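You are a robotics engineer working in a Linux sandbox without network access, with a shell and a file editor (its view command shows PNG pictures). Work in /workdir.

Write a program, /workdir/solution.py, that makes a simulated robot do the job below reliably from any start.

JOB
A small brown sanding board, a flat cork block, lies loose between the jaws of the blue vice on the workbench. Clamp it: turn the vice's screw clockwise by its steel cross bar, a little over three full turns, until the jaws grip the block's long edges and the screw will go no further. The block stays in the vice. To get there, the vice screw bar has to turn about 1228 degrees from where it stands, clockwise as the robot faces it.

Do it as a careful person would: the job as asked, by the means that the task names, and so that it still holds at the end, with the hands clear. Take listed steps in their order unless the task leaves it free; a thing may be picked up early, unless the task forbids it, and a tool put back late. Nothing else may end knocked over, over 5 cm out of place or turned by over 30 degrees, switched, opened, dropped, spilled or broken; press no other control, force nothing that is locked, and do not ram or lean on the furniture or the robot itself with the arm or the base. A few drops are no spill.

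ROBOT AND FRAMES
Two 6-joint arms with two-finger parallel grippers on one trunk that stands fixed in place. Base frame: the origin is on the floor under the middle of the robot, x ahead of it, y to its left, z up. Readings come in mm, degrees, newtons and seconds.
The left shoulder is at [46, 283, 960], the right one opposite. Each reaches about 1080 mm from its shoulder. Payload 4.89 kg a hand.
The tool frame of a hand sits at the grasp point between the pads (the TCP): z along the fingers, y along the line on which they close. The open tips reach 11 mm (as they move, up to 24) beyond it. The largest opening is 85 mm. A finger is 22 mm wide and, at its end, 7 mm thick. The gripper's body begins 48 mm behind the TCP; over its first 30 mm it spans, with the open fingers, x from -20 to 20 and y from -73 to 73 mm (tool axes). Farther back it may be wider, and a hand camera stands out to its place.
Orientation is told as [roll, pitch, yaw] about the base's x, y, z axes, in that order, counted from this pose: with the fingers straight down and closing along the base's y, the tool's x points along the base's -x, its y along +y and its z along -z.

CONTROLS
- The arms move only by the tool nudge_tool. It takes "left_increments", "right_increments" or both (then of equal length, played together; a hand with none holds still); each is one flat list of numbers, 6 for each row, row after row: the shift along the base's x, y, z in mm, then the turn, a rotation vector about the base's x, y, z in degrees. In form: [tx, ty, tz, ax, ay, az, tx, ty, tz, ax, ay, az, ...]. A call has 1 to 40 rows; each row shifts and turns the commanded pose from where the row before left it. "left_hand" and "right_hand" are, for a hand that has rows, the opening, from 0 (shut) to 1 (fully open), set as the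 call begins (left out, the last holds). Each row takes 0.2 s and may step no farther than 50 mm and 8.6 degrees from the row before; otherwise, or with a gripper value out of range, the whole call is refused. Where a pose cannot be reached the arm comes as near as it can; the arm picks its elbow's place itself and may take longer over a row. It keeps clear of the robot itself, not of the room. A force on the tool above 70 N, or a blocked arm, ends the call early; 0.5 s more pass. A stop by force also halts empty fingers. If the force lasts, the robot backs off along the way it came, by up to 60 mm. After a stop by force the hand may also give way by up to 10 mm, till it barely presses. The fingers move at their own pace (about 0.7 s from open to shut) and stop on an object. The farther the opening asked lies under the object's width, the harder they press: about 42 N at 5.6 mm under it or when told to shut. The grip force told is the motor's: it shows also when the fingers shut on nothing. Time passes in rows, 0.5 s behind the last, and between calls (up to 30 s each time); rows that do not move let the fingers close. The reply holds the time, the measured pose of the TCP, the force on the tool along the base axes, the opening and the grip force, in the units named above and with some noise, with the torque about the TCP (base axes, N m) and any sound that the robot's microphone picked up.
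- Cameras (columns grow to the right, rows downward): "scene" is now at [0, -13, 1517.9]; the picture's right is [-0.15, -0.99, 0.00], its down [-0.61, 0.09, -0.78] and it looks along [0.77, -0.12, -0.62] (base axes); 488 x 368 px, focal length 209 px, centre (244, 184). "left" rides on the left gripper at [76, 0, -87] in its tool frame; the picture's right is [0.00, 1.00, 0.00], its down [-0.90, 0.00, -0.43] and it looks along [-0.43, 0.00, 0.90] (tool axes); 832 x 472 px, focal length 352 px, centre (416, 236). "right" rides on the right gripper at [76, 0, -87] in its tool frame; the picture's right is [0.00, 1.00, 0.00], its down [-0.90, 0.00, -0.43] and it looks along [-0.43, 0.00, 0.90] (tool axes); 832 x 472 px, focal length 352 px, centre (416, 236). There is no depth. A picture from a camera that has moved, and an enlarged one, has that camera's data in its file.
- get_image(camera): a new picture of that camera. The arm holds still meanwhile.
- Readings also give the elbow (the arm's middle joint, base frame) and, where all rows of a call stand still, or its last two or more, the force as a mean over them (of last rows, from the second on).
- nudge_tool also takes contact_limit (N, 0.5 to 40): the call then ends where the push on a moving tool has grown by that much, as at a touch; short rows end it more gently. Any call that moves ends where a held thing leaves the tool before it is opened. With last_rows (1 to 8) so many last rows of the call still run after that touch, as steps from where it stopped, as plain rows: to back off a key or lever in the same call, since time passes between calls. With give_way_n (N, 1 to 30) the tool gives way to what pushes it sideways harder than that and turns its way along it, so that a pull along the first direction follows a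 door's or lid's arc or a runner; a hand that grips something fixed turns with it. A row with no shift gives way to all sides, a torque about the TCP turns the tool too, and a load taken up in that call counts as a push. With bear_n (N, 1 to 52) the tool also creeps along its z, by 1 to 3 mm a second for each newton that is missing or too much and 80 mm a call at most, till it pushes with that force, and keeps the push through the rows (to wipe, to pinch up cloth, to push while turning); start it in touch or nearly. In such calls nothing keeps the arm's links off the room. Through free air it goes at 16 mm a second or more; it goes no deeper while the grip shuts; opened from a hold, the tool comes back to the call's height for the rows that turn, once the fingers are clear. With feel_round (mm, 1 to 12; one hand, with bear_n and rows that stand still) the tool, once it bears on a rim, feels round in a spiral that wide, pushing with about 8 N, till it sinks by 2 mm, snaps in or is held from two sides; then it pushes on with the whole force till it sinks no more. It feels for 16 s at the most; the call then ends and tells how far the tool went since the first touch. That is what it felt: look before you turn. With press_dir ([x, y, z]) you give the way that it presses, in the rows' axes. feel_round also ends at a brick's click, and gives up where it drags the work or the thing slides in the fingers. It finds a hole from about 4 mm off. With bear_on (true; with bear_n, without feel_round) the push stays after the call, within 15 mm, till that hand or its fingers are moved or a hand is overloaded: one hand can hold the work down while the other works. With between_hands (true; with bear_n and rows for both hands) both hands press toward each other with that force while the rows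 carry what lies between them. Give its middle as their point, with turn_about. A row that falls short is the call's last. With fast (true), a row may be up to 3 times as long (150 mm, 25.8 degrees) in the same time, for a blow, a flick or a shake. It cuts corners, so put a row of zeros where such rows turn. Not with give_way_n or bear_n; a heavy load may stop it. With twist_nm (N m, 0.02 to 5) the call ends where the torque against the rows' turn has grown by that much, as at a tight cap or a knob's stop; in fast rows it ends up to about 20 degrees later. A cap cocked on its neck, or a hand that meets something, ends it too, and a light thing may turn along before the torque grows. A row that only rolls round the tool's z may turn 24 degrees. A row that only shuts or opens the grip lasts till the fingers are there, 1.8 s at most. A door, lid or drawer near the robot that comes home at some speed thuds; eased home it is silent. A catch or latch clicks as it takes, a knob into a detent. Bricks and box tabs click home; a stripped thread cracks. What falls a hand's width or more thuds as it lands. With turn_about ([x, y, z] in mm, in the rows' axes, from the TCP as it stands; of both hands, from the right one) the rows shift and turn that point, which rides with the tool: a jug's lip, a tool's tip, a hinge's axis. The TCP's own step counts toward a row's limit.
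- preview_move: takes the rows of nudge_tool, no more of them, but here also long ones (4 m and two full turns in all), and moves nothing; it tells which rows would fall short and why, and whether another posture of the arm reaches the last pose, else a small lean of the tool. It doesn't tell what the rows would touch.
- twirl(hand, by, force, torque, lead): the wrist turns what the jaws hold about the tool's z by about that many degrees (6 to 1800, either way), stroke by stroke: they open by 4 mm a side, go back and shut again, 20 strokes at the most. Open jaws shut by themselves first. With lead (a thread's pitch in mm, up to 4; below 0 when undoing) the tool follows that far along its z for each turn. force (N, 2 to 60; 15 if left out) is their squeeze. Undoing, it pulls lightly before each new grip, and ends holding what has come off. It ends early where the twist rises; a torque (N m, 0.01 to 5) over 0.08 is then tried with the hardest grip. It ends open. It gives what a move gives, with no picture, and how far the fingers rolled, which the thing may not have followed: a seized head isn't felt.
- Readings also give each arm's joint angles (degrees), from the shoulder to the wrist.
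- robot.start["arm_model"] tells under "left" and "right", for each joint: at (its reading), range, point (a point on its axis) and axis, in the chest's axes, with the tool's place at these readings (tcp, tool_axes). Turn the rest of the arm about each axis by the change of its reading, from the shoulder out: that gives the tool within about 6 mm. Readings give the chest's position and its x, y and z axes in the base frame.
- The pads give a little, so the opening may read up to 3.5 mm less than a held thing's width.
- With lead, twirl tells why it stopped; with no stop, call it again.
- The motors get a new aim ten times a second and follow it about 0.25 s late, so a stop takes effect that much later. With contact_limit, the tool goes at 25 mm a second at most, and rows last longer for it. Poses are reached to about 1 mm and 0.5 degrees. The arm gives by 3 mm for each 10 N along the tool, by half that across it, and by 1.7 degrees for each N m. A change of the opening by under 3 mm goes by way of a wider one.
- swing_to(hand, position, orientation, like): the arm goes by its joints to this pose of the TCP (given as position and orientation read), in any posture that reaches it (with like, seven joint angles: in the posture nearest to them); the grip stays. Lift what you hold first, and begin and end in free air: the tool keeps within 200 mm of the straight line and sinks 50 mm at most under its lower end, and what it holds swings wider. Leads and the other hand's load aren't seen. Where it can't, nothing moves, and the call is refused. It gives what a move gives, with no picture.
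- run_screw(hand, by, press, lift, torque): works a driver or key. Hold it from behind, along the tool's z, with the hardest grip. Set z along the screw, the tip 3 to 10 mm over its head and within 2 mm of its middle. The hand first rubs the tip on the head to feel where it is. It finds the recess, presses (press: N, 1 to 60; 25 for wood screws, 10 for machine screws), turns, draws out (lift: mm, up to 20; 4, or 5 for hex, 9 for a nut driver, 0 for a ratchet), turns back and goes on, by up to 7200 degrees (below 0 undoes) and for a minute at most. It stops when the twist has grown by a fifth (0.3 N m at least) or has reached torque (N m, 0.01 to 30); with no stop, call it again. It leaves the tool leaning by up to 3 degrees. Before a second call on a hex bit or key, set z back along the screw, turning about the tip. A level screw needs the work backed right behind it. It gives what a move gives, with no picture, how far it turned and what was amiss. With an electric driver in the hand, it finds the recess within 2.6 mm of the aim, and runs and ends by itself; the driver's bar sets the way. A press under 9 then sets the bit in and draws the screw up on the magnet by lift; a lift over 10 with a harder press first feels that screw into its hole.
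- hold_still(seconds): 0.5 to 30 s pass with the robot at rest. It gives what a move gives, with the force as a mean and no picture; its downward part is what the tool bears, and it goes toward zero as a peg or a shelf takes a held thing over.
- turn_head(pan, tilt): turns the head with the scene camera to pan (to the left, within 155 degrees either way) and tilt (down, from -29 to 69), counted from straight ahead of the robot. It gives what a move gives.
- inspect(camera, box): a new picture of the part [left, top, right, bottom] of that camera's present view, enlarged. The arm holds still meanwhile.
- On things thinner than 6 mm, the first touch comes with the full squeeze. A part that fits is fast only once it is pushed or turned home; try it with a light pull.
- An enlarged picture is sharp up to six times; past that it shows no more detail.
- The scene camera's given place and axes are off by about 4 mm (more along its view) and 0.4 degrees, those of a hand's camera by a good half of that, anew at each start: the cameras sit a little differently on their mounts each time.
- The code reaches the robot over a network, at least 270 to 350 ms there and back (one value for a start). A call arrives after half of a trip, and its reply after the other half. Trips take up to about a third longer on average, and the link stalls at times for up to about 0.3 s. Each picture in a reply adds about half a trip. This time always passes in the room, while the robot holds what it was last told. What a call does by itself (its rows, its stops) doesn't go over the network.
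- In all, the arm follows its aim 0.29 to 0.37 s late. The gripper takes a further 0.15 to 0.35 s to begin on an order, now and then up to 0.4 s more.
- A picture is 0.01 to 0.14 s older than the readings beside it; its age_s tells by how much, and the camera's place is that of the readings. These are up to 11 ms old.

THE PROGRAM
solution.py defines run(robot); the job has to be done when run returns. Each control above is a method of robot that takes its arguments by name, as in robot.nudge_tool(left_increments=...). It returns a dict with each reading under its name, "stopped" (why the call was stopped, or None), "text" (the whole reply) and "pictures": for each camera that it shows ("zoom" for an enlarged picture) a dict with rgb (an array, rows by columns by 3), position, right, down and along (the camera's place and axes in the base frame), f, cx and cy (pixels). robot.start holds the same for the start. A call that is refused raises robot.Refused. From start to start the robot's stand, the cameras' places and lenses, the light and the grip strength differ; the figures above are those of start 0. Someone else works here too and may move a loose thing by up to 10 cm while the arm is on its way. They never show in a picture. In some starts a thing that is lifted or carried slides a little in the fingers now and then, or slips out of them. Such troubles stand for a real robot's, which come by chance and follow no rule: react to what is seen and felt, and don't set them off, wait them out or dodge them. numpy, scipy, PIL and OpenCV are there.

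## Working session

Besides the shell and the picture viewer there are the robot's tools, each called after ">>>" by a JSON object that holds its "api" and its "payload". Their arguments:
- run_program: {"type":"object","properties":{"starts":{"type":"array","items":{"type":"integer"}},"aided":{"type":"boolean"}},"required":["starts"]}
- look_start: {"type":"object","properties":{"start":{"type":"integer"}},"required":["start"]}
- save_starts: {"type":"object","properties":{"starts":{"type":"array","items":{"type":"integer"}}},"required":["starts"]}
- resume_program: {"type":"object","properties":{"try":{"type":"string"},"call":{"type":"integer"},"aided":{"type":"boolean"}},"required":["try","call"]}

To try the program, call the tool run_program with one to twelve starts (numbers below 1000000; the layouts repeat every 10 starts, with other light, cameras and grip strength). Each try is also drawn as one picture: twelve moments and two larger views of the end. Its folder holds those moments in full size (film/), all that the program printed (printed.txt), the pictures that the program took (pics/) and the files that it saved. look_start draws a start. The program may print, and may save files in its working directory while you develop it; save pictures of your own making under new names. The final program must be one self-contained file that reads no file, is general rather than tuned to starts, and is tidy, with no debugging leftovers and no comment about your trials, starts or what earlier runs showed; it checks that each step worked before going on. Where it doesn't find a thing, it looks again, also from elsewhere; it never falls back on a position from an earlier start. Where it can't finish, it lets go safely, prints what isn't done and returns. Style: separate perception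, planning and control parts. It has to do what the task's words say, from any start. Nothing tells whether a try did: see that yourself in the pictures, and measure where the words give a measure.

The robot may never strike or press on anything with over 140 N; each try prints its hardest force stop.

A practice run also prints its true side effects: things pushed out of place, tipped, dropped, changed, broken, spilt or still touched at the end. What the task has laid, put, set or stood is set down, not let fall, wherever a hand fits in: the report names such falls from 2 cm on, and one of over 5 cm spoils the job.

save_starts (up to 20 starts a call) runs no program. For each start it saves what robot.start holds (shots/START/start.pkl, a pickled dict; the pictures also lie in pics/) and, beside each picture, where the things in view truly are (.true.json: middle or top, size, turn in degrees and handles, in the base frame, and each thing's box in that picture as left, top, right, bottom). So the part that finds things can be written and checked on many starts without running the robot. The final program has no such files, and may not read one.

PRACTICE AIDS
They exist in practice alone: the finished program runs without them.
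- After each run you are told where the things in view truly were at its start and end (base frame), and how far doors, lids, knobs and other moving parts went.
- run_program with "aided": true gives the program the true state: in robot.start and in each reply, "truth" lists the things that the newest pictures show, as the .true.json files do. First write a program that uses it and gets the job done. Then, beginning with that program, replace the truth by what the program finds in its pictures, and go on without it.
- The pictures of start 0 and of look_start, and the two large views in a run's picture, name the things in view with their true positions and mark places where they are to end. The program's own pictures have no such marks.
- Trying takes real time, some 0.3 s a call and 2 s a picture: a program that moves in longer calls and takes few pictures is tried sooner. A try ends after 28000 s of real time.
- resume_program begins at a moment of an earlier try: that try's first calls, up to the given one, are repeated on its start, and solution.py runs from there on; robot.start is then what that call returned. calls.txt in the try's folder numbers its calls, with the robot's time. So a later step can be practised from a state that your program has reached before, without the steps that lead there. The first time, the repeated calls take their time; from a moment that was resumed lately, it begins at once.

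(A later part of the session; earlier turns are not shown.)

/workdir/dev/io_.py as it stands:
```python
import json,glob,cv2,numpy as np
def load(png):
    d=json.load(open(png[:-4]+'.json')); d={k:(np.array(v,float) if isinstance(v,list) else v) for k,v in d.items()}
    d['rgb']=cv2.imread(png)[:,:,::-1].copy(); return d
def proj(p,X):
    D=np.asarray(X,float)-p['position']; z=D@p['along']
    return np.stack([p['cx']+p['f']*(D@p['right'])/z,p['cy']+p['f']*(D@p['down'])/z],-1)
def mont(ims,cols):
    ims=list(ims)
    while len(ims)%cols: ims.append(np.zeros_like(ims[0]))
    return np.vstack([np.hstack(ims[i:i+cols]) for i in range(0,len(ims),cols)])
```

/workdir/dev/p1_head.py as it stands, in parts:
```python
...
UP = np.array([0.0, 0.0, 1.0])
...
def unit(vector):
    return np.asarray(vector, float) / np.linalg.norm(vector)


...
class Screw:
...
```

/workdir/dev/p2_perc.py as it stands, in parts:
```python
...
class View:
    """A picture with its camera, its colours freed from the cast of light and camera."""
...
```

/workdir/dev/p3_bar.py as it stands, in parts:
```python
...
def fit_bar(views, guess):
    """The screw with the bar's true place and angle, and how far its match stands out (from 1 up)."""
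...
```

View /workdir/dev/g.png

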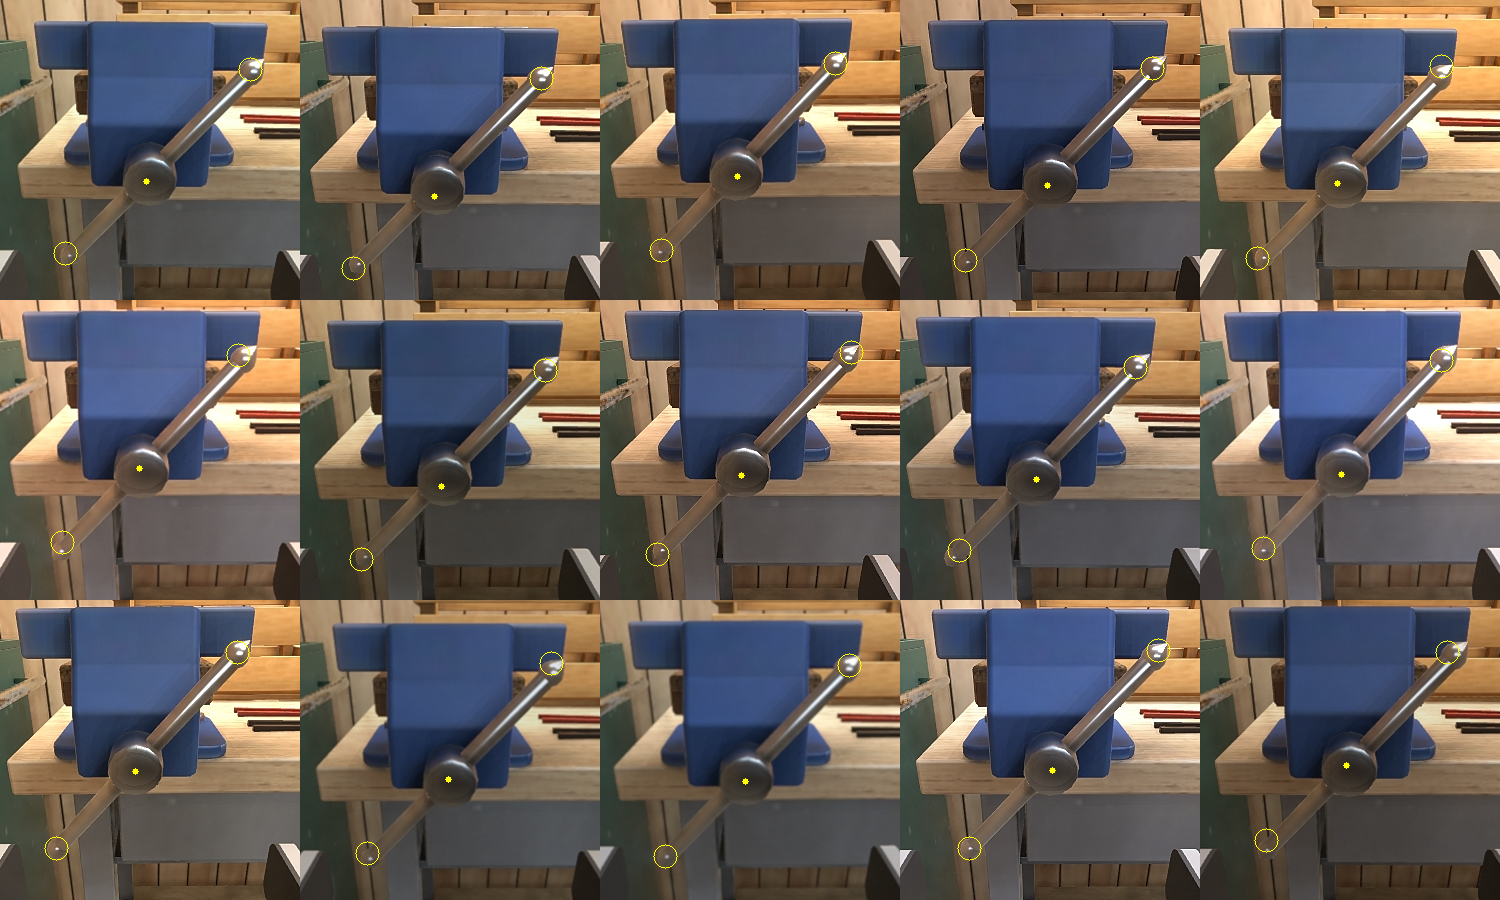

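```bash
cd /workdir && ls dev runs | head -80 && cat dev/build.sh && cat dev/p1_head.py dev/p2_perc.py
```

```text
dev:
build.sh
crop.py
g.png
grid.py
hooks.py
io_.py
kin.py
lib.py
m2.py
mask.py
model.py
mont.py
p1_head.py
p2_perc.py
p3_bar.py
p4_plan.py
p5_ctrl.py
pr.sh
right.png
scene.png
sw.py
t1.py
t2.py
t3.py
t4.py

runs:
002_start1
003_start0
004_start0
005_start0
006_start0
007_start1
008_start1
009_start1
009_start2
009_start7
010_start11
010_start12
010_start14
010_start16
010_start18
010_start19
010_start3
010_start4
010_start5
010_start6
010_start8
010_start9
cd /workdir; cat dev/p1_head.py dev/p2_perc.py dev/p3_bar.py dev/p4_plan.py dev/p5_ctrl.py > solution.py
[ "$1" = dev ] && cat dev/hooks.py >> solution.py
python3 -m py_compile solution.py
"""Clamp the cork block in the bench vice by turning the screw's cross bar clockwise.

The vice is found by fitting its shape to the blue in the pictures, the bar by its outline.
One hand watches from above. The other takes the bar near an end, winds it round half a turn
at a time until it resists, and then pushes it tight. Lengths are in mm, angles in degrees.
"""
import itertools
from dataclasses import dataclass, replace

import cv2
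import numpy as np
from scipy.ndimage import map_coordinates
from scipy.optimize import minimize
from scipy.spatial.transform import Rotation

UP = np.array([0.0, 0.0, 1.0])

# The job
EXPECTED_TURN = 1228.0
TURN_TOLERANCE = 45.0

# The vice and the block
SCREW_LEAD = 6.0            # travel of the jaw for each turn
JAW_TO_BAR = 71.0           # from the face of the moving jaw's plate out to the bar
JAW_RECESS = 18.0           # under the plates the jaws stand this much farther apart
BLUE_AREA = 15000.0         # about what the vice shows of its paint from any side
BAR_RADIUS = 5.0
BALL_AT, BALL_RADIUS = 77.0, 6.5
HUB_RADIUS, HUB_FRONT = 15.0, 13.0
BLOCK_LENGTH, BLOCK_WIDTH = 110.0, 62.0
BLOCK_FOOT, BLOCK_TOP = 16.0, 46.0      # above the screw's axis

# The robot
HAND_AT_REST = np.diag([-1.0, 1.0, -1.0])       # the tool's axes at orientation [0, 0, 0]
FULL_OPENING = 85.0
ROW_SHIFT, ROW_TURN, ROWS_PER_CALL = 40.0, 7.5, 40
WRIST_ON_TOP = [20, 10, 0, 135, 60, -65, 0]     # posture in which a level hand rolls freely both ways

# The handling
GRIP_RADIUS = 73.0          # from the screw's axis: the pads cover the ball at the bar's end
GRIP_STANDOFF = 12.0        # of the TCP from the bar, so that only the fingertips hold it
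CLEAR_STANDOFF = 50.0
LOOK_STANDOFF = 100.0
STROKE_FROM, STROKE_TO = -150.0, 90.0           # angles of the bar that the wrist can follow
LOOSE_OPENING, LIGHT_OPENING = 38.0, 8.0
TOUCH = 12.0                # N
PUSH_OFFSET = FULL_OPENING / 2 - BALL_RADIUS    # of the TCP ahead of the ball that an open finger touches
TIGHT_TORQUE = 3.8          # N m
ARM_STIFFNESS = 6.7         # N for each mm across the tool


class Unfinished(Exception):
    """The job cannot go on; the message says why."""


def unit(vector):
    return np.asarray(vector, float) / np.linalg.norm(vector)


def turn_about(axis, degrees):
    return Rotation.from_rotvec(unit(axis) * degrees, degrees=True).as_matrix()


def wrap(angle, low, span=360.0):
    return (angle - low) % span + low


@dataclass(frozen=True)
class Vice:
    origin: np.ndarray      # on the screw's axis, in the plane of the fixed jaw's plate
    yaw: float              # of the way in which the screw sticks out
    gap: float              # between the jaws' plates

    @property
    def axes(self):
        """Rows: out along the screw, along the jaws, up."""
        return turn_about(UP, self.yaw).T

    def place(self, points):
        return self.origin + np.asarray(points, float) @ self.axes

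    @property
    def screw(self):
        return Screw(self.place([self.gap + JAW_TO_BAR, 0, 0]), self.axes[0], 0.0)


@dataclass(frozen=True)
class Screw:
    hub: np.ndarray         # where the bar crosses the screw's axis
    out: np.ndarray         # along the axis, away from the vice
    angle: float            # of one end of the bar, clockwise from straight up

    @property
    def spoke(self):
        return turn_about(-self.out, self.angle) @ UP

    @property
    def forward(self):
        """The way in which that end moves as the screw turns clockwise."""
        return np.cross(self.spoke, self.out)

    def turned(self, degrees):
        return Screw(self.hub - self.out * SCREW_LEAD * degrees / 360.0, self.out, self.angle + degrees)

    def angle_to(self, point):
        """How far the bar has to turn to point at this place."""
        arm = point - self.hub
        return float(np.degrees(np.arctan2(arm @ self.forward, arm @ self.spoke)))


# ------------------------------------------------------------------------------ perception

class View:
    """A picture with its camera, its colours freed from the cast of light and camera."""

    def __init__(self, picture, on_hand):
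        self.eye = np.asarray(picture["position"], float)
        self.axes = np.array([picture["right"], picture["down"], picture["along"]], float)
        self.f = float(picture["f"])
        self.centre = np.array([picture["cx"], picture["cy"]], float) - 0.5
        self.tone = np.log(cv2.GaussianBlur(np.asarray(picture["rgb"], np.float32), (0, 0), 0.8) + 8)

        red, green, blue = self.tone.transpose(2, 0, 1)
        over_green, over_red = blue - green, blue - red
        low, high = np.percentile(over_red, [60, 80])
        grey = (over_red >= low) & (over_red <= high)
        over_green -= np.median(over_green[grey])
        over_red -= np.median(over_red[grey])
        self.warmth = -over_red
        self.blue = (over_green > 0.2) & (over_red > 0.3) & (over_green > 0.49 * over_red)

        self.clear = np.ones_like(self.blue)
        if on_hand:     # the open fingers fill the lower corners
            rows, columns = np.indices(self.blue.shape)
            across, down = (columns - self.centre[0]) / self.f, (rows - self.centre[1]) / self.f
            self.clear = (down < 0.12) | ((np.abs(across) < 0.29) & (down < 0.6))

    def project(self, points):
        local = (np.asarray(points) - self.eye) @ self.axes.T
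        return self.centre + self.f * local[..., :2] / np.maximum(local[..., 2:], 1.0)

    def ray(self, pixel):
        return np.append((pixel - self.centre) / self.f, 1.0) @ self.axes

    def sample(self, image, points):
        """The image's values where these places show; 0 outside of it."""
        pixels = self.project(points)
        return map_coordinates(image, [pixels[..., 1], pixels[..., 0]], output=np.float32, order=1)


def prism(profile, half_width):
    return np.array([[out, side * half_width, up] for out, up in profile for side in (-1, 1)], float)


def slab(back, front, half_width, foot, top):
    return prism([(back, foot), (front, foot), (front, top), (back, top)], half_width)


# Convex parts in the vice's own axes: corners, whether painted blue, share in the jaw's travel.
VICE_PARTS = [
    (slab(-120, 5, 82, -45, -35), True, 0.0),                                   # base
    (slab(-113, -11, 38, -35, 21), True, 0.0),                                  # tail
    (slab(-38, -11, 37, 21, 79), True, 0.0),                                    # fixed jaw
    (slab(-24, -7, 69, 53, 79), True, 0.0),
    (slab(-7, 0, 69, 53, 79), False, 0.0),
    (prism([(7, -14), (55, -14), (55, 23), (43, 39), (7, 39)], 36), True, 1.0),  # moving jaw
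    (prism([(7, 39), (43, 39), (33, 79), (7, 79)], 36), True, 1.0),
    (slab(7, 24, 69, 53, 79), True, 1.0),
    (slab(0, 7, 69, 53, 79), False, 1.0),
    (slab(55, 84, 13, -13, 13), False, 1.0),                                    # hub
    (slab(-33, 29, 55, BLOCK_FOOT, BLOCK_TOP), False, 0.5),                     # block
]


def vice_parts(vice):
    return [(vice.place(corners + [share * vice.gap, 0, 0]), painted) for corners, painted, share in VICE_PARTS]


class Silhouette:
    """The blue around a guessed vice in one view, to compare drawings of the vice with."""

    def __init__(self, view, guess, size):
        self.view = view
        pixels = view.project(np.vstack([corners for corners, _ in vice_parts(guess)]))
        extent = np.ptp(pixels, axis=0).max()
        self.corner = pixels.min(axis=0) - 0.25 * extent
        self.scale = size / extent
        shape = tuple(int(side) for side in (np.ptp(pixels, axis=0) + 0.5 * extent) * self.scale)
        warp = np.column_stack([np.eye(2), -self.corner]) * self.scale
        self.clear = cv2.warpAffine(view.clear.astype(np.float32), warp, shape) > 0.5
        self.blue = (cv2.warpAffine(view.blue.astype(np.float32), warp, shape) > 0.5) & self.clear

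    def overlap(self, parts):
        drawing = np.zeros(self.blue.shape, np.uint8)
        for corners, painted in sorted(parts, key=lambda part: -np.linalg.norm(part[0].mean(axis=0) - self.view.eye)):
            pixels = np.clip((self.view.project(corners) - self.corner) * self.scale, -2000, 2000)
            cv2.fillConvexPoly(drawing, cv2.convexHull((pixels * 16).astype(np.int32)), int(painted), shift=4)
        drawn = drawing.view(bool) & self.clear
        return np.count_nonzero(drawn & self.blue) / max(np.count_nonzero(drawn | self.blue), 1)


def climb(score, steps, tries):
    """The offsets from zero at which the score is highest, and that score."""
    simplex = np.vstack([np.zeros(len(steps)), np.diag(steps)])
    found = minimize(lambda offsets: -score(offsets), simplex[0], method="Nelder-Mead",
                     options={"initial_simplex": simplex, "maxfev": tries, "xatol": 0.05, "fatol": 1e-4})
    return found.x, -found.fun


def fit_vice(views, guess, reach=6.0, size=260, tries=300, rounds=2):
    """The vice near the guess that best covers the blue in all views, and its overlap (0 to 1)."""
    vice, overlap = guess, 0.0
    for _ in range(rounds):
        silhouettes = [Silhouette(view, vice, size) for view in views]

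        def shifted(offsets, start=vice):
            return Vice(start.origin + offsets[:3] @ views[0].axes, start.yaw + offsets[3],
                        float(np.clip(start.gap + offsets[4], 0.0, 100.0)))

        def score(offsets):
            parts = vice_parts(shifted(offsets))
            return np.mean([silhouette.overlap(parts) for silhouette in silhouettes])

        offsets, overlap = climb(score, np.array([1, 1, 2, 0.5, 1]) * reach, tries)
        vice = shifted(offsets)
    return vice, overlap


def blue_patches(view):
    """Boxes [left, top, right, bottom] round the blue things in a view, the largest first."""
    joined = cv2.dilate(view.blue.astype(np.uint8), np.ones((7, 7), np.uint8))
    count, labels, stats, _ = cv2.connectedComponentsWithStats(joined)
    areas = np.bincount(labels[view.blue], minlength=count)
    return [np.append(stats[i, :2], stats[i, :2] + stats[i, 2:4]) for i in np.argsort(-areas) if i and areas[i] >= 60]


def recognise_vice(view):
    """The vice that best explains the blue in a view, and its overlap (0 to 1)."""
    rows, columns = np.nonzero(view.blue)
    if len(rows) < 200:
        return None, 0.0
    depth = view.f * np.sqrt(BLUE_AREA / len(rows))
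    middle = view.eye + depth * view.ray(np.array([columns.mean(), rows.mean()]))
    drafts = [fit_vice([view], Vice(middle - 20 * UP, yaw, 50.0), reach=25.0, size=70, tries=120, rounds=1)
              for yaw in range(0, 360, 30)]
    drafts.sort(key=lambda draft: -draft[1])
    return max((fit_vice([view], vice, reach=15.0, size=160) for vice, _ in drafts[:3]), key=lambda fit: fit[1])
```

```bash
cd /workdir && cat dev/p3_bar.py dev/p4_plan.py
```

```text
class Outline:
    """The edges in one view, to compare outlines of the bar with."""

    def __init__(self, view, blur):
        self.view = view
        tone = cv2.GaussianBlur(view.tone, (0, 0), blur)
        across, down = (cv2.Sobel(tone, cv2.CV_32F, *order) * view.clear[..., None] / 8 for order in ((1, 0), (0, 1)))
        self.tensor = [(a * b).sum(axis=2) for a, b in ((across, across), (across, down), (down, down))]

    def strength(self, points, outward):
        """For each place, from 0 to 1, how clearly an edge runs there across the outward way."""
        normal = self.view.project(points + outward) - self.view.project(points)
        x, y = normal.T / np.linalg.norm(normal, axis=1)
        xx, xy, yy = (self.view.sample(image, points) for image in self.tensor)
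        slope = np.sqrt(np.maximum(xx * x * x + 2 * xy * x * y + yy * y * y, 0))
        along = np.sqrt(np.maximum(xx + yy - slope ** 2, 0))
        return slope / (slope + 2 * along + 0.08)

    def match(self, screw):
        """How well the shaft's two sides, the end balls and the hub's rim lie on edges."""
        eye, spoke = self.view.eye, screw.spoke
        stations = np.linspace(HUB_RADIUS + 7, BALL_AT - 9, 16)
        shaft = screw.hub + np.outer(np.append(stations, -stations), spoke)
        side = np.tile(unit(np.cross(spoke, screw.hub - eye)), (len(shaft), 1))
        sides = [self.strength(shaft + way * side * BAR_RADIUS, side) for way in (-1, 1)]

        phases = np.linspace(0, 2 * np.pi, 32, endpoint=False)
        circle = np.column_stack([np.cos(phases), np.sin(phases)])
        rim = circle @ [spoke, np.cross(screw.out, spoke)]
        hub = self.strength(screw.hub + screw.out * HUB_FRONT + rim * HUB_RADIUS, rim)

        balls = []
        for ball in (screw.hub + spoke * BALL_AT, screw.hub - spoke * BALL_AT):
            rim = circle @ [side[0], unit(np.cross(side[0], ball - eye))]
            balls.append(self.strength(ball + rim * BALL_RADIUS, rim))
        return 0.6 * np.sqrt(sides[0] * sides[1]).mean() + 0.3 * hub.mean() + 0.1 * np.mean(balls)


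def fit_bar(views, guess):
    """The screw with the bar's true place and angle, and how far its match stands out (from 1 up)."""
    outlines = [Outline(view, 1.0) for view in views]
    axes = np.array([guess.out, np.cross(UP, guess.out), UP])

    def match(screw):
        return np.mean([outline.match(screw) for outline in outlines])

    def shifted(offsets, angle):
        return Screw(guess.hub + offsets[:3] @ axes, guess.out, angle + offsets[3])

    angles = np.arange(0.0, 180.0, 2.0)
    sweep = [match(replace(guess, angle=angle)) for angle in angles]
    angle = angles[np.argmax(sweep)]
    fits = [climb(lambda offsets: match(shifted(offsets, angle)), np.array([3.0, 2.0 * a, 2.0 * b, 2.0 * a * b]), 200)
            for a, b in itertools.product((-1, 1), repeat=2)]
    offsets, best = max(fits, key=lambda fit: fit[1])
    return shifted(offsets, angle), best / np.median(sweep)


def cork_in_vice(view, vice):
    """From above: the length of cork along the jaws, and the share of the gap that it fills."""
    out, along = np.meshgrid(np.arange(4.0, vice.gap - 4.0), np.arange(-130.0, 130.0), indexing="ij")
    points = vice.place(np.stack([out, along, np.full_like(out, BLOCK_TOP)], axis=-1))
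    light = view.sample(view.tone[..., 1], points)
    speckle = np.abs(cv2.GaussianBlur(light, (0, 0), 0.7) - cv2.GaussianBlur(light, (0, 0), 3.0))
    cork = (view.sample(view.warmth, points) > 0.3) & (cv2.medianBlur(cv2.blur(speckle, (5, 5)), 5) > 0.015)
    covered = cork.mean(axis=0) > 0.4
    middle = covered & (np.abs(along[0]) < 35)
    return float(covered.sum()), float(cork[:, middle].mean()) if middle.any() else 0.0


# ------------------------------------------------------------------------------ planning
# A pose is the TCP's position and the tool's axes (as columns) in the base frame.

def tool_axes(fingers, camera_side):
    z = unit(fingers)
    x = unit(camera_side - z * (z @ camera_side))
    return np.column_stack([x, np.cross(z, x), z])


def choose_hands(vice):
    """The hand that turns (on the side to which the screw points) and the one that watches."""
    return ("left", "right") if vice.axes[0][1] >= 0 else ("right", "left")


def overhead_pose(vice, out, height):
    """Fingers down over the screw's line, so that the vice lies across the picture."""
    along = vice.axes[1]
    return vice.place([out, 0, height]), tool_axes(-UP, along if along @ vice.origin < 0 else -along)


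def staging_pose(screw, side):
    """Fingers down in free air, off to the hand's own side, from where the wrist can swing over."""
    sideways = np.cross(screw.out, UP) * (1 if side == "left" else -1)
    return screw.hub + 260 * screw.out + 200 * sideways + 210 * UP, HAND_AT_REST


def facing_pose(screw):
    """Fingers towards the vice and camera on top, well clear of it."""
    return screw.hub + 150 * screw.out + 100 * UP, tool_axes(-screw.out - 0.1 * UP, UP)


def axis_pose(screw, standoff, roll=0.0):
    """On the screw's axis and pointing along it, rolled clockwise from camera on top."""
    return screw.hub + standoff * screw.out, tool_axes(-screw.out, replace(screw, angle=roll).spoke)


def bar_pose(screw, standoff):
    """In front of the bar's end, the fingers either side of it."""
    return screw.hub + standoff * screw.out + GRIP_RADIUS * screw.spoke, tool_axes(-screw.out, screw.spoke)


def push_pose(screw, lead):
    """The wide open hand with its trailing finger against the bar's end, and this much beyond."""
    position, axes = bar_pose(screw, 0.0)
    return position + (PUSH_OFFSET + lead) * screw.forward, axes


def stroke_poses(screw):
    """The poses that carry the bar's end round to the end of the stroke, following the thread."""
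    stroke = STROKE_TO - screw.angle
    turns = np.linspace(0.0, stroke, int(np.ceil(stroke / ROW_TURN)) + 1)
    return [bar_pose(screw.turned(turn), GRIP_STANDOFF) for turn in turns]


def step_between(start, end):
    turn = Rotation.from_matrix(end[1] @ start[1].T).as_rotvec(degrees=True)
    return np.append(end[0] - start[0], turn)


def rows_through(poses):
    """Rows for nudge_tool that lead straight from each pose to the next."""
    rows = []
    for start, end in itertools.pairwise(poses):
        step = step_between(start, end)
        size = max(np.linalg.norm(step[:3]) / ROW_SHIFT, np.linalg.norm(step[3:]) / ROW_TURN)
        count = max(1, int(np.ceil(size - 0.01)))
        rows += [step / count] * count
    return rows


def still(count):
    return [np.zeros(6)] * count
```

```bash
cd /workdir && cat dev/p5_ctrl.py; echo ------; cat dev/hooks.py; echo -----; cat dev/t4.py
```

```text
# ------------------------------------------------------------------------------ control

class Rig:
    """The robot, with its latest readings."""

    def __init__(self, robot):
        self.robot = robot
        self.readings = dict(robot.start)

    def do(self, control, **arguments):
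        reply = getattr(self.robot, control)(**arguments)
        self.readings.update(reply)
        return reply

    def view(self, camera):
        return View(self.do("get_image", camera=camera)["pictures"][camera], on_hand=camera != "scene")

    def close_up(self, view, box):
        """An enlarged scene picture of this box and what lies around it."""
        middle, half = (box[:2] + box[2:]) / 2, max(box[2:] - box[:2])
        limits = np.tile(view.blue.shape[::-1], 2)
        wide = np.clip(np.append(middle - half, middle + half), 0, limits)
        return View(self.do("inspect", camera="scene", box=[int(v) for v in wide])["pictures"]["zoom"], on_hand=False)


class Hand:
    def __init__(self, rig, side):
        self.rig, self.side = rig, side
        self.idle_load = np.zeros(6)

    def reading(self, name):
        return np.asarray(self.rig.readings[f"{self.side}_{name}"], float)

    @property
    def pose(self):
        turn = Rotation.from_euler("xyz", self.reading("orientation"), degrees=True)
        return self.reading("position"), turn.as_matrix() @ HAND_AT_REST

    def view(self):
        return self.rig.view(self.side)

    def zero_load(self):
        self.idle_load = np.append(self.reading("force"), self.reading("torque"))

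    def torque_on(self, screw):
        """The clockwise torque that the hand puts on the screw, in N m."""
        load = np.append(self.reading("force"), self.reading("torque")) - self.idle_load
        return float((load[3:] + np.cross((self.pose[0] - screw.hub) / 1000, load[:3])) @ screw.out)

    def play(self, rows, opening=None, **guards):
        """Runs the rows; false if something ended them early."""
        if opening is not None:
            guards[f"{self.side}_hand"] = opening / FULL_OPENING
        for first in range(0, len(rows), ROWS_PER_CALL):
            increments = np.concatenate(rows[first:first + ROWS_PER_CALL]).tolist()
            if self.rig.do("nudge_tool", **{f"{self.side}_increments": increments}, **guards)["stopped"]:
                return False
        return True

    def is_at(self, pose):
        miss = step_between(self.pose, pose)
        return np.linalg.norm(miss[:3]) < 6.0 and np.linalg.norm(miss[3:]) < 3.0

    def move(self, *poses, opening=None):
        """Through free air by way of these poses."""
        for way in (poses, poses[-1:]):
            if not self.play(rows_through([self.pose, *way]) + still(1), opening):
                raise Unfinished(f"the {self.side} hand met something on its way")
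            if self.is_at(poses[-1]):
                return
        raise Unfinished(f"the {self.side} hand cannot reach where it has to go")

    def swing(self, pose, posture):
        orientation = Rotation.from_matrix(pose[1] @ HAND_AT_REST.T).as_euler("xyz", degrees=True)
        reply = self.rig.do("swing_to", hand=self.side, position=pose[0].tolist(),
                            orientation=orientation.tolist(), like=posture)
        if reply["stopped"] or not self.is_at(pose):
            raise Unfinished(f"the {self.side} hand could not swing round to face the vice")

    def rise_to(self, height):
        position, axes = self.pose
        if position[2] < height - 5:
            self.move((np.append(position[:2], height), axes))

    def set_opening(self, opening):
        self.play(still(4), opening)

    def let_go(self):
        """Opens, and then draws straight back."""
        if self.reading("gripper_width") < LOOSE_OPENING:
            self.set_opening(LOOSE_OPENING)
        self.play([np.append(-self.pose[1][:, 2] * (CLEAR_STANDOFF - GRIP_STANDOFF) / 2, np.zeros(3))] * 2 + still(1))


def take_bar(hand, screw):
    """Takes the bar's end in a light grip; false if it is not between the fingers."""
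    hand.move(axis_pose(screw, CLEAR_STANDOFF), bar_pose(screw, CLEAR_STANDOFF), opening=LOOSE_OPENING)
    if not hand.play(rows_through([hand.pose, bar_pose(screw, GRIP_STANDOFF)]) + still(3), contact_limit=TOUCH):
        return False
    hand.zero_load()
    hand.set_opening(LIGHT_OPENING)
    return holds_bar(hand)


def holds_bar(hand):
    return LIGHT_OPENING + 0.8 < hand.reading("gripper_width") < 2 * BALL_RADIUS + 4


def wind(hand, screw):
    """Carries the bar through one stroke. Gives the screw after it, and whether it resisted."""
    finished = hand.play(rows_through(stroke_poses(screw)) + still(1), contact_limit=TOUCH)
    midway = screw.turned((STROKE_TO - screw.angle) / 2)
    return midway.turned(midway.angle_to(hand.pose[0])), not finished


def push_tight(hand, screw):
    """Pushes the bar on in small steps, with a wide open finger, which a weak grip cannot let down.

    Gives the screw after it, and whether it stood still under the full torque.
    """
    hand.set_opening(FULL_OPENING)
    first, lead, advance, firm_steps = screw, -3.0, 0.0, 0
    aim = push_pose(screw, lead)
    hand.move(aim)
    for _ in range(30):
        missing = TIGHT_TORQUE - hand.torque_on(screw)
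        firm_steps = firm_steps + 1 if missing < 0.2 and advance < 0.3 else 0
        if firm_steps == 2 or screw.angle - first.angle > 25.0:
            break
        missing_force = 1000 * missing / BALL_AT
        lead += float(np.clip(1.5 * missing_force / ARM_STIFFNESS, 0.0, 4.0))
        last, aim = aim, push_pose(screw, lead)
        if not hand.play(rows_through([last, aim]) + still(3)):
            aim = hand.pose
            break
        advance = max(screw.angle_to(hand.pose[0] - PUSH_OFFSET * screw.forward), 0.0)
        screw = screw.turned(advance)
        lead -= np.radians(advance) * GRIP_RADIUS
    hand.play(rows_through([aim, push_pose(screw, 0.0), push_pose(screw, -15.0), bar_pose(screw, GRIP_STANDOFF)]))
    return screw, firm_steps == 2


# ------------------------------------------------------------------------------ the job

def find_vice(rig):
    """Roughly, with the head's camera; if need be with the hands out of the way and looking round."""
    for attempt, pan in enumerate((None, 0, -30, 30, -60, 60)):
        if attempt == 1:
            for side in ("left", "right"):
                Hand(rig, side).rise_to(rig.readings[f"{side}_position"][2] + 120)
        if pan is not None:
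            rig.do("turn_head", pan=pan, tilt=40)
        view = rig.view("scene")
        for box in blue_patches(view)[:3]:
            vice, overlap = recognise_vice(rig.close_up(view, box))
            if overlap > 0.65:
                return vice
    raise Unfinished("I cannot find the vice")


def survey_vice(watcher, vice, places):
    """Looks down from these places along the screw, the last over the jaws; else again from higher up.

    Gives the vice, and whether the block lies lengthwise between its jaws and fills the gap.
    """
    seen = False
    for height in (240.0, 270.0, 300.0):
        views = []
        for out in places:
            pose = overhead_pose(vice, vice.gap / 2 + out, height)
            watcher.rise_to(pose[0][2])
            watcher.move(pose, opening=FULL_OPENING)
            views.append(watcher.view())
        fitted, overlap = fit_vice(views, vice, rounds=3)
        if overlap > 0.75:
            vice, seen = fitted, True
            length, filled = cork_in_vice(views[-1], vice)
            if length > (BLOCK_LENGTH + BLOCK_WIDTH) / 2 and filled > 0.6:
                return vice, True
    if not seen:
        raise Unfinished("I cannot make out the vice from above")
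    return vice, False


def find_bar(worker, screw):
    """Looks with the hand rolled either way, which evens out the error of the camera's mount."""
    for standoff, rolls in ((LOOK_STANDOFF, (0, 90, -90)), (LOOK_STANDOFF + 30, (0, 120, -120)),
                            (LOOK_STANDOFF - 15, (0, 60, -60))):
        views = []
        for roll in rolls:
            worker.move(axis_pose(screw, standoff), axis_pose(screw, standoff, roll), opening=FULL_OPENING)
            views.append(worker.view())
        found, contrast = fit_bar(views, screw)
        if contrast > 1.5 and np.linalg.norm(found.hub - screw.hub) < 15:
            return found
    raise Unfinished("I cannot make out the screw's bar")


def turn_until_tight(worker, screw):
    """Stroke after stroke. Gives the screw at its stop, and how far it was turned."""
    turned, misses = 0.0, 0
    for _ in range(20):
        screw = replace(screw, angle=wrap(screw.angle, STROKE_FROM, 180.0))
        after, tight, held = screw, False, take_bar(worker, screw)
        if held:
            after, resisted = wind(worker, screw)
            held = holds_bar(worker)
            if held and resisted:
                after, tight = push_tight(worker, after)
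        worker.let_go()
        if not held:
            misses += 1
            if misses > 3:
                raise Unfinished(f"I cannot keep hold of the bar, after {turned:.0f} degrees")
            seen = find_bar(worker, after)
            after = replace(seen, angle=after.angle + wrap(seen.angle - after.angle, -90.0, 180.0))
        turned += after.angle - screw.angle
        screw = after
        if tight:
            return screw, turned
        if turned > EXPECTED_TURN + 180:
            break
    raise Unfinished(f"the screw has not come tight after {turned:.0f} degrees")


def confirm_clamped(watcher, vice, turned):
    expected = replace(vice, gap=vice.gap - SCREW_LEAD * turned / 360.0)
    vice, has_block = survey_vice(watcher, expected, places=(0.0,))
    width = vice.gap + JAW_RECESS
    if not has_block:
        raise Unfinished("the screw is tight, but I do not see the block between the jaws")
    if abs(width - BLOCK_WIDTH) > 6.0 or abs(turned - EXPECTED_TURN) > TURN_TOLERANCE:
        raise Unfinished(f"the screw came tight after {turned:.0f} degrees with the jaws {width:.0f} mm apart, "
                         "so they may not grip the block's long edges")
    print(f"Done: the screw came tight after {turned:.0f} degrees, and the jaws, {width:.0f} mm apart, hold the block.")


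def run(robot):
    rig = Rig(robot)
    at_bar = None
    try:
        vice = find_vice(rig)
        worker, watcher = (Hand(rig, side) for side in choose_hands(vice))
        vice, has_block = survey_vice(watcher, vice, places=(70.0, 0.0))
        if not has_block:
            raise Unfinished("I do not see the block lying lengthwise between the jaws")

        staging = staging_pose(vice.screw, worker.side)
        worker.rise_to(staging[0][2])
        worker.move(staging)
        worker.swing(facing_pose(vice.screw), WRIST_ON_TOP)

        at_bar = worker
        screw, turned = turn_until_tight(worker, find_bar(worker, vice.screw))
        at_bar = None
        worker.move(axis_pose(screw, LOOK_STANDOFF), facing_pose(screw), opening=FULL_OPENING)
        confirm_clamped(watcher, vice, turned)
    except (Unfinished, robot.Refused) as reason:
        print(f"The block is not known to be clamped: {reason}.")
        if at_bar:
            at_bar.let_go()
------


# ---- dev only
np.set_printoptions(precision=2,suppress=True,linewidth=200)
_R={}
def _truth(name):
    T=_R['rig'].readings.get('truth')
    if not T: return None
    T=T['things'] if isinstance(T,dict) else T
    return next((t for t in T if t['name']==name),None)
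def _wrapf(name,fmt):
    f=globals()[name]
    def g(*a,**k):
        out=f(*a,**k)
        try: print('%6.1f'%_R['rig'].readings['clock'],name,fmt(out,*a))
        except Exception as e: print(name,'dbg fail',repr(e))
        return out
    globals()[name]=g
def _err(s):
    t=_truth('vice screw bar')
    if not t: return s.hub
    return 'err',np.array([s.out,np.cross(UP,s.out),UP])@(s.hub-t['centre']),'true turned',round(3828-t['now'],1)
_init=Rig.__init__
def _i(self,robot): _init(self,robot); _R['rig']=self
Rig.__init__=_i
_wrapf('recognise_vice',lambda o,*a:(_err(o[0].screw),round(o[0].yaw,1),round(o[0].gap,1),round(o[1],2)))
_wrapf('survey_vice',lambda o,*a:(_err(o[0].screw),round(o[0].yaw,2),round(o[0].gap,1),o[1]))
_wrapf('cork_in_vice',lambda o,*a:o)
_wrapf('fit_bar',lambda o,*a:(_err(o[0]),round(o[0].angle,1),round(o[1],2)))
def _h(h): return float(h.reading('gripper_width')),float(h.reading('grasp_force')),h.pose[1].T@h.reading('force'),h.pose[1].T@h.reading('torque')
_wrapf('take_bar',lambda o,h,s:(bool(o),round(s.angle,1),_h(h)))
_wrapf('wind',lambda o,h,s:(round(o[0].angle,1),o[1],_err(o[0]),_h(h),h.rig.readings['stopped']))
_wrapf('push_tight',lambda o,h,s:(round(o[0].angle,1),o[1],_err(o[0]),_h(h)))
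_t=Hand.torque_on
def _tq(h,s):
    v=_t(h,s); print('   tq %.2f ang %.2f'%(v,s.angle),_err(s)[-1],_h(h)); return v
Hand.torque_on=_tq
_p=Hand.play
def _pl(h,rows,opening=None,**k):
    ok=_p(h,rows,opening,**k)
    if not ok: print('STOP',h.rig.readings['stopped'])
    return ok
Hand.play=_pl
-----
exec(open('dev/p1_head.py').read()+open('dev/p2_perc.py').read()+open('dev/p3_bar.py').read())
from io_ import load,mont
import glob,re
np.set_printoptions(precision=1,suppress=True,linewidth=200,sign=' ')
n=unit([-1,1,0]); AX=np.array([n,np.cross(UP,n),UP])
C=[np.array([540.2,-87.7,926]),np.array([540.2,-17,926]),np.array([504.8,-52.3,926])]
ims=[]
for d in sorted(glob.glob('runs/010_start*')+glob.glob('runs/009_start*')):
    k=int(d.split('start')[1]); c=C[k%10%3]
    F=lambda s:[f for f in sorted(glob.glob(d+f'/pics/*_{s}.png')) if '000_' not in f]
    v0,o0=recognise_vice(View(load(F('zoom')[0]),False))
    top=[View(load(f),True) for f in F('right')[:2]]; fr=[View(load(f),True) for f in F('left')[:3]]
    v1,o1=fit_vice(top,v0,rounds=3); v2,o2=fit_vice(fr,v1)
    s,q=fit_bar(fr,v1.screw); s2,q2=fit_bar(fr,replace(v1.screw,hub=v2.screw.hub))
    print('%2d'%k,'%.2f'%o0,AX@(v0.screw.hub-c),'| top %.2f %.1f %.1f'%(o1,v1.yaw,v1.gap),AX@(v1.screw.hub-c),np.array(cork_in_vice(top[-1],v1))*[1,100],'| fr %.2f'%o2,AX@(v2.screw.hub-c),'| bar',AX@(s.hub-c),'%.1f %.2f'%(s.angle,q),AX@(s2.hub-c),'%.1f %.2f'%(s2.angle,q2))
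    im=load(F('left')[0])['rgb']
    for sg in (1,-1): cv2.circle(im,tuple(int(x) for x in fr[0].project(s2.hub+sg*77*s2.spoke)),12,(255,255,0),1)
    cv2.circle(im,tuple(int(x) for x in fr[0].project(s2.hub+13*s2.out)),3,(255,255,0),-1)
    ims.append(im[40:340,270:570])
cv2.imwrite('dev/g.png',mont(ims,5)[:,:,::-1])
```

```bash
cd /workdir && cat > dev/t5.py <<'EOF'
exec(open('dev/p1_head.py').read()+open('dev/p2_perc.py').read()+open('dev/p3_bar.py').read())
from io_ import load,mont
import glob,re,time
np.set_printoptions(precision=1,suppress=True,linewidth=200,sign=' ')
n=unit([-1,1,0]); AX=np.array([n,np.cross(UP,n),UP])
C=[np.array([540.2,-87.7,926]),np.array([540.2,-17,926]),np.array([504.8,-52.3,926])]
rng=np.random.default_rng(0)
for d in sorted(glob.glob('runs/010_start*')+glob.glob('runs/009_start*')):
    k=int(d.split('start')[1]); c=C[k%10%3]
    F=lambda s:[f for f in sorted(glob.glob(d+f'/pics/*_{s}.png')) if '000_' not in f]
    fr=[View(load(f),True) for f in F('left')[:3]]
    out=[]
    for r in (0,5,9,14,25):
        a=rng.uniform(0,6.28)
        g=Screw(c+np.array([rng.uniform(-3,3),r*np.cos(a),r*np.sin(a)])@AX,n,0.)
        s,q=fit_bar(fr,g)
        e=AX@(s.hub-c)
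        out.append('r%d: %4.1f %4.1f a%5.1f q%.2f'%(r,e[0],np.linalg.norm(e[1:]),s.angle,q))
    print('%2d'%k,' | '.join(out))
EOF
PYTHONPATH=$PYTHONPATH:dev python3 dev/t5.py
```

```text
 1 r0: -0.9  0.6 a 42.5 q1.85 | r5: -1.0  0.6 a 42.6 q2.22 | r9: -1.0  0.6 a 42.5 q2.40 | r14: -1.0  0.6 a 42.5 q2.77 | r25:  7.5 24.4 a 57.4 q1.35
 2 r0:  5.7  1.9 a 42.0 q1.91 | r5:  5.7  1.9 a 42.0 q2.38 | r9:  5.7  1.9 a 42.0 q2.41 | r14: -8.1 13.8 a 90.8 q1.62 | r25: -4.3 29.1 a 68.5 q1.60
 7 r0: -6.2  1.3 a 41.3 q2.24 | r5: -6.2  1.3 a 41.3 q2.60 | r9: -6.2  1.2 a 41.3 q2.83 | r14:  3.8 12.6 a 57.5 q1.30 | r25: -7.2 23.6 a 89.7 q1.99
11 r0:  3.5  0.8 a 42.3 q1.90 | r5:  3.4  0.8 a 42.3 q2.38 | r9: -1.2  6.5 a 48.4 q1.72 | r14: -2.2  2.0 a 42.3 q2.39 | r25: -8.1 30.6 a 93.0 q1.76
12 r0:  1.4  0.6 a 42.6 q1.65 | r5:  2.7  1.6 a 42.6 q2.07 | r9:  1.6  0.6 a 42.6 q2.34 | r14: -2.5  5.1 a 47.5 q1.97 | r25: -1.3 20.9 a 48.2 q1.38
14 r0: -5.4  1.0 a 41.9 q2.19 | r5: -5.4  1.0 a 41.9 q2.14 | r9: -11.5  3.5 a 42.2 q2.39 | r14: -11.5  3.8 a 42.1 q2.57 | r25: -7.0 28.1 a 80.5 q1.48
16 r0: -0.2  3.2 a 41.8 q1.96 | r5: -0.3  4.0 a 42.0 q2.01 | r9: -0.1  3.4 a 41.9 q2.18 | r14: -6.6  3.3 a 46.4 q2.14 | r25:  2.1 25.9 a 72.4 q1.34
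18 r0:  7.0  3.1 a 42.1 q1.96 | r5:  7.0  3.1 a 42.2 q2.07 | r9:  3.0  1.1 a 42.3 q2.11 | r14:  7.0  3.0 a 42.2 q2.52 | r25: -10.2 41.0 a104.1 q1.48
19 r0: -4.8  3.8 a 42.2 q2.23 | r5: -4.8  3.8 a 42.2 q2.17 | r9: -4.7  4.1 a 42.2 q2.39 | r14: -18.8 18.4 a 90.5 q1.81 | r25:  1.4 25.0 a 46.0 q1.44
 3 r0: -3.1  1.0 a 42.0 q2.46 | r5: -3.1  1.0 a 42.0 q2.50 | r9: -3.2  1.0 a 41.9 q2.94 | r14: -3.2  0.9 a 42.0 q3.18 | r25:  6.9 25.3 a 88.0 q1.82
 4 r0: -3.9  1.4 a 41.8 q2.38 | r5: -3.8  1.5 a 41.8 q2.66 | r9: -3.8  1.5 a 41.8 q2.70 | r14:  2.0  7.0 a 54.0 q1.83 | r25:  1.3 29.8 a 67.5 q1.40
 5 r0: -1.9  2.7 a 42.1 q1.85 | r5: -2.4  3.3 a 42.1 q2.21 | r9: -1.7  2.6 a 42.2 q2.35 | r14: -8.3  3.3 a 45.6 q2.06 | r25: -0.7 25.9 a 89.9 q1.90
 6 r0: -1.8  1.5 a 42.0 q2.16 | r5: -1.8  1.5 a 42.0 q2.34 | r9: -1.8  0.9 a 41.9 q2.62 | r14: -11.6 18.8 a 89.9 q1.59 | r25: -1.2  2.1 a 41.9 q2.93
 8 r0:  0.9  2.0 a 41.7 q2.13 | r5:  1.3  1.8 a 41.8 q2.53 | r9:  1.3  1.8 a 41.8 q2.64 | r14: -15.3 18.9 a 91.1 q1.78 | r25: -5.8 29.7 a 98.5 q1.46
 9 r0: -1.2  1.4 a 41.8 q2.11 | r5: -7.8  3.6 a 42.2 q2.21 | r9: -1.2  1.4 a 41.8 q2.31 | r14: -7.8  3.6 a 42.2 q2.50 | r25:  5.0 29.8 a 71.1 q1.37
```

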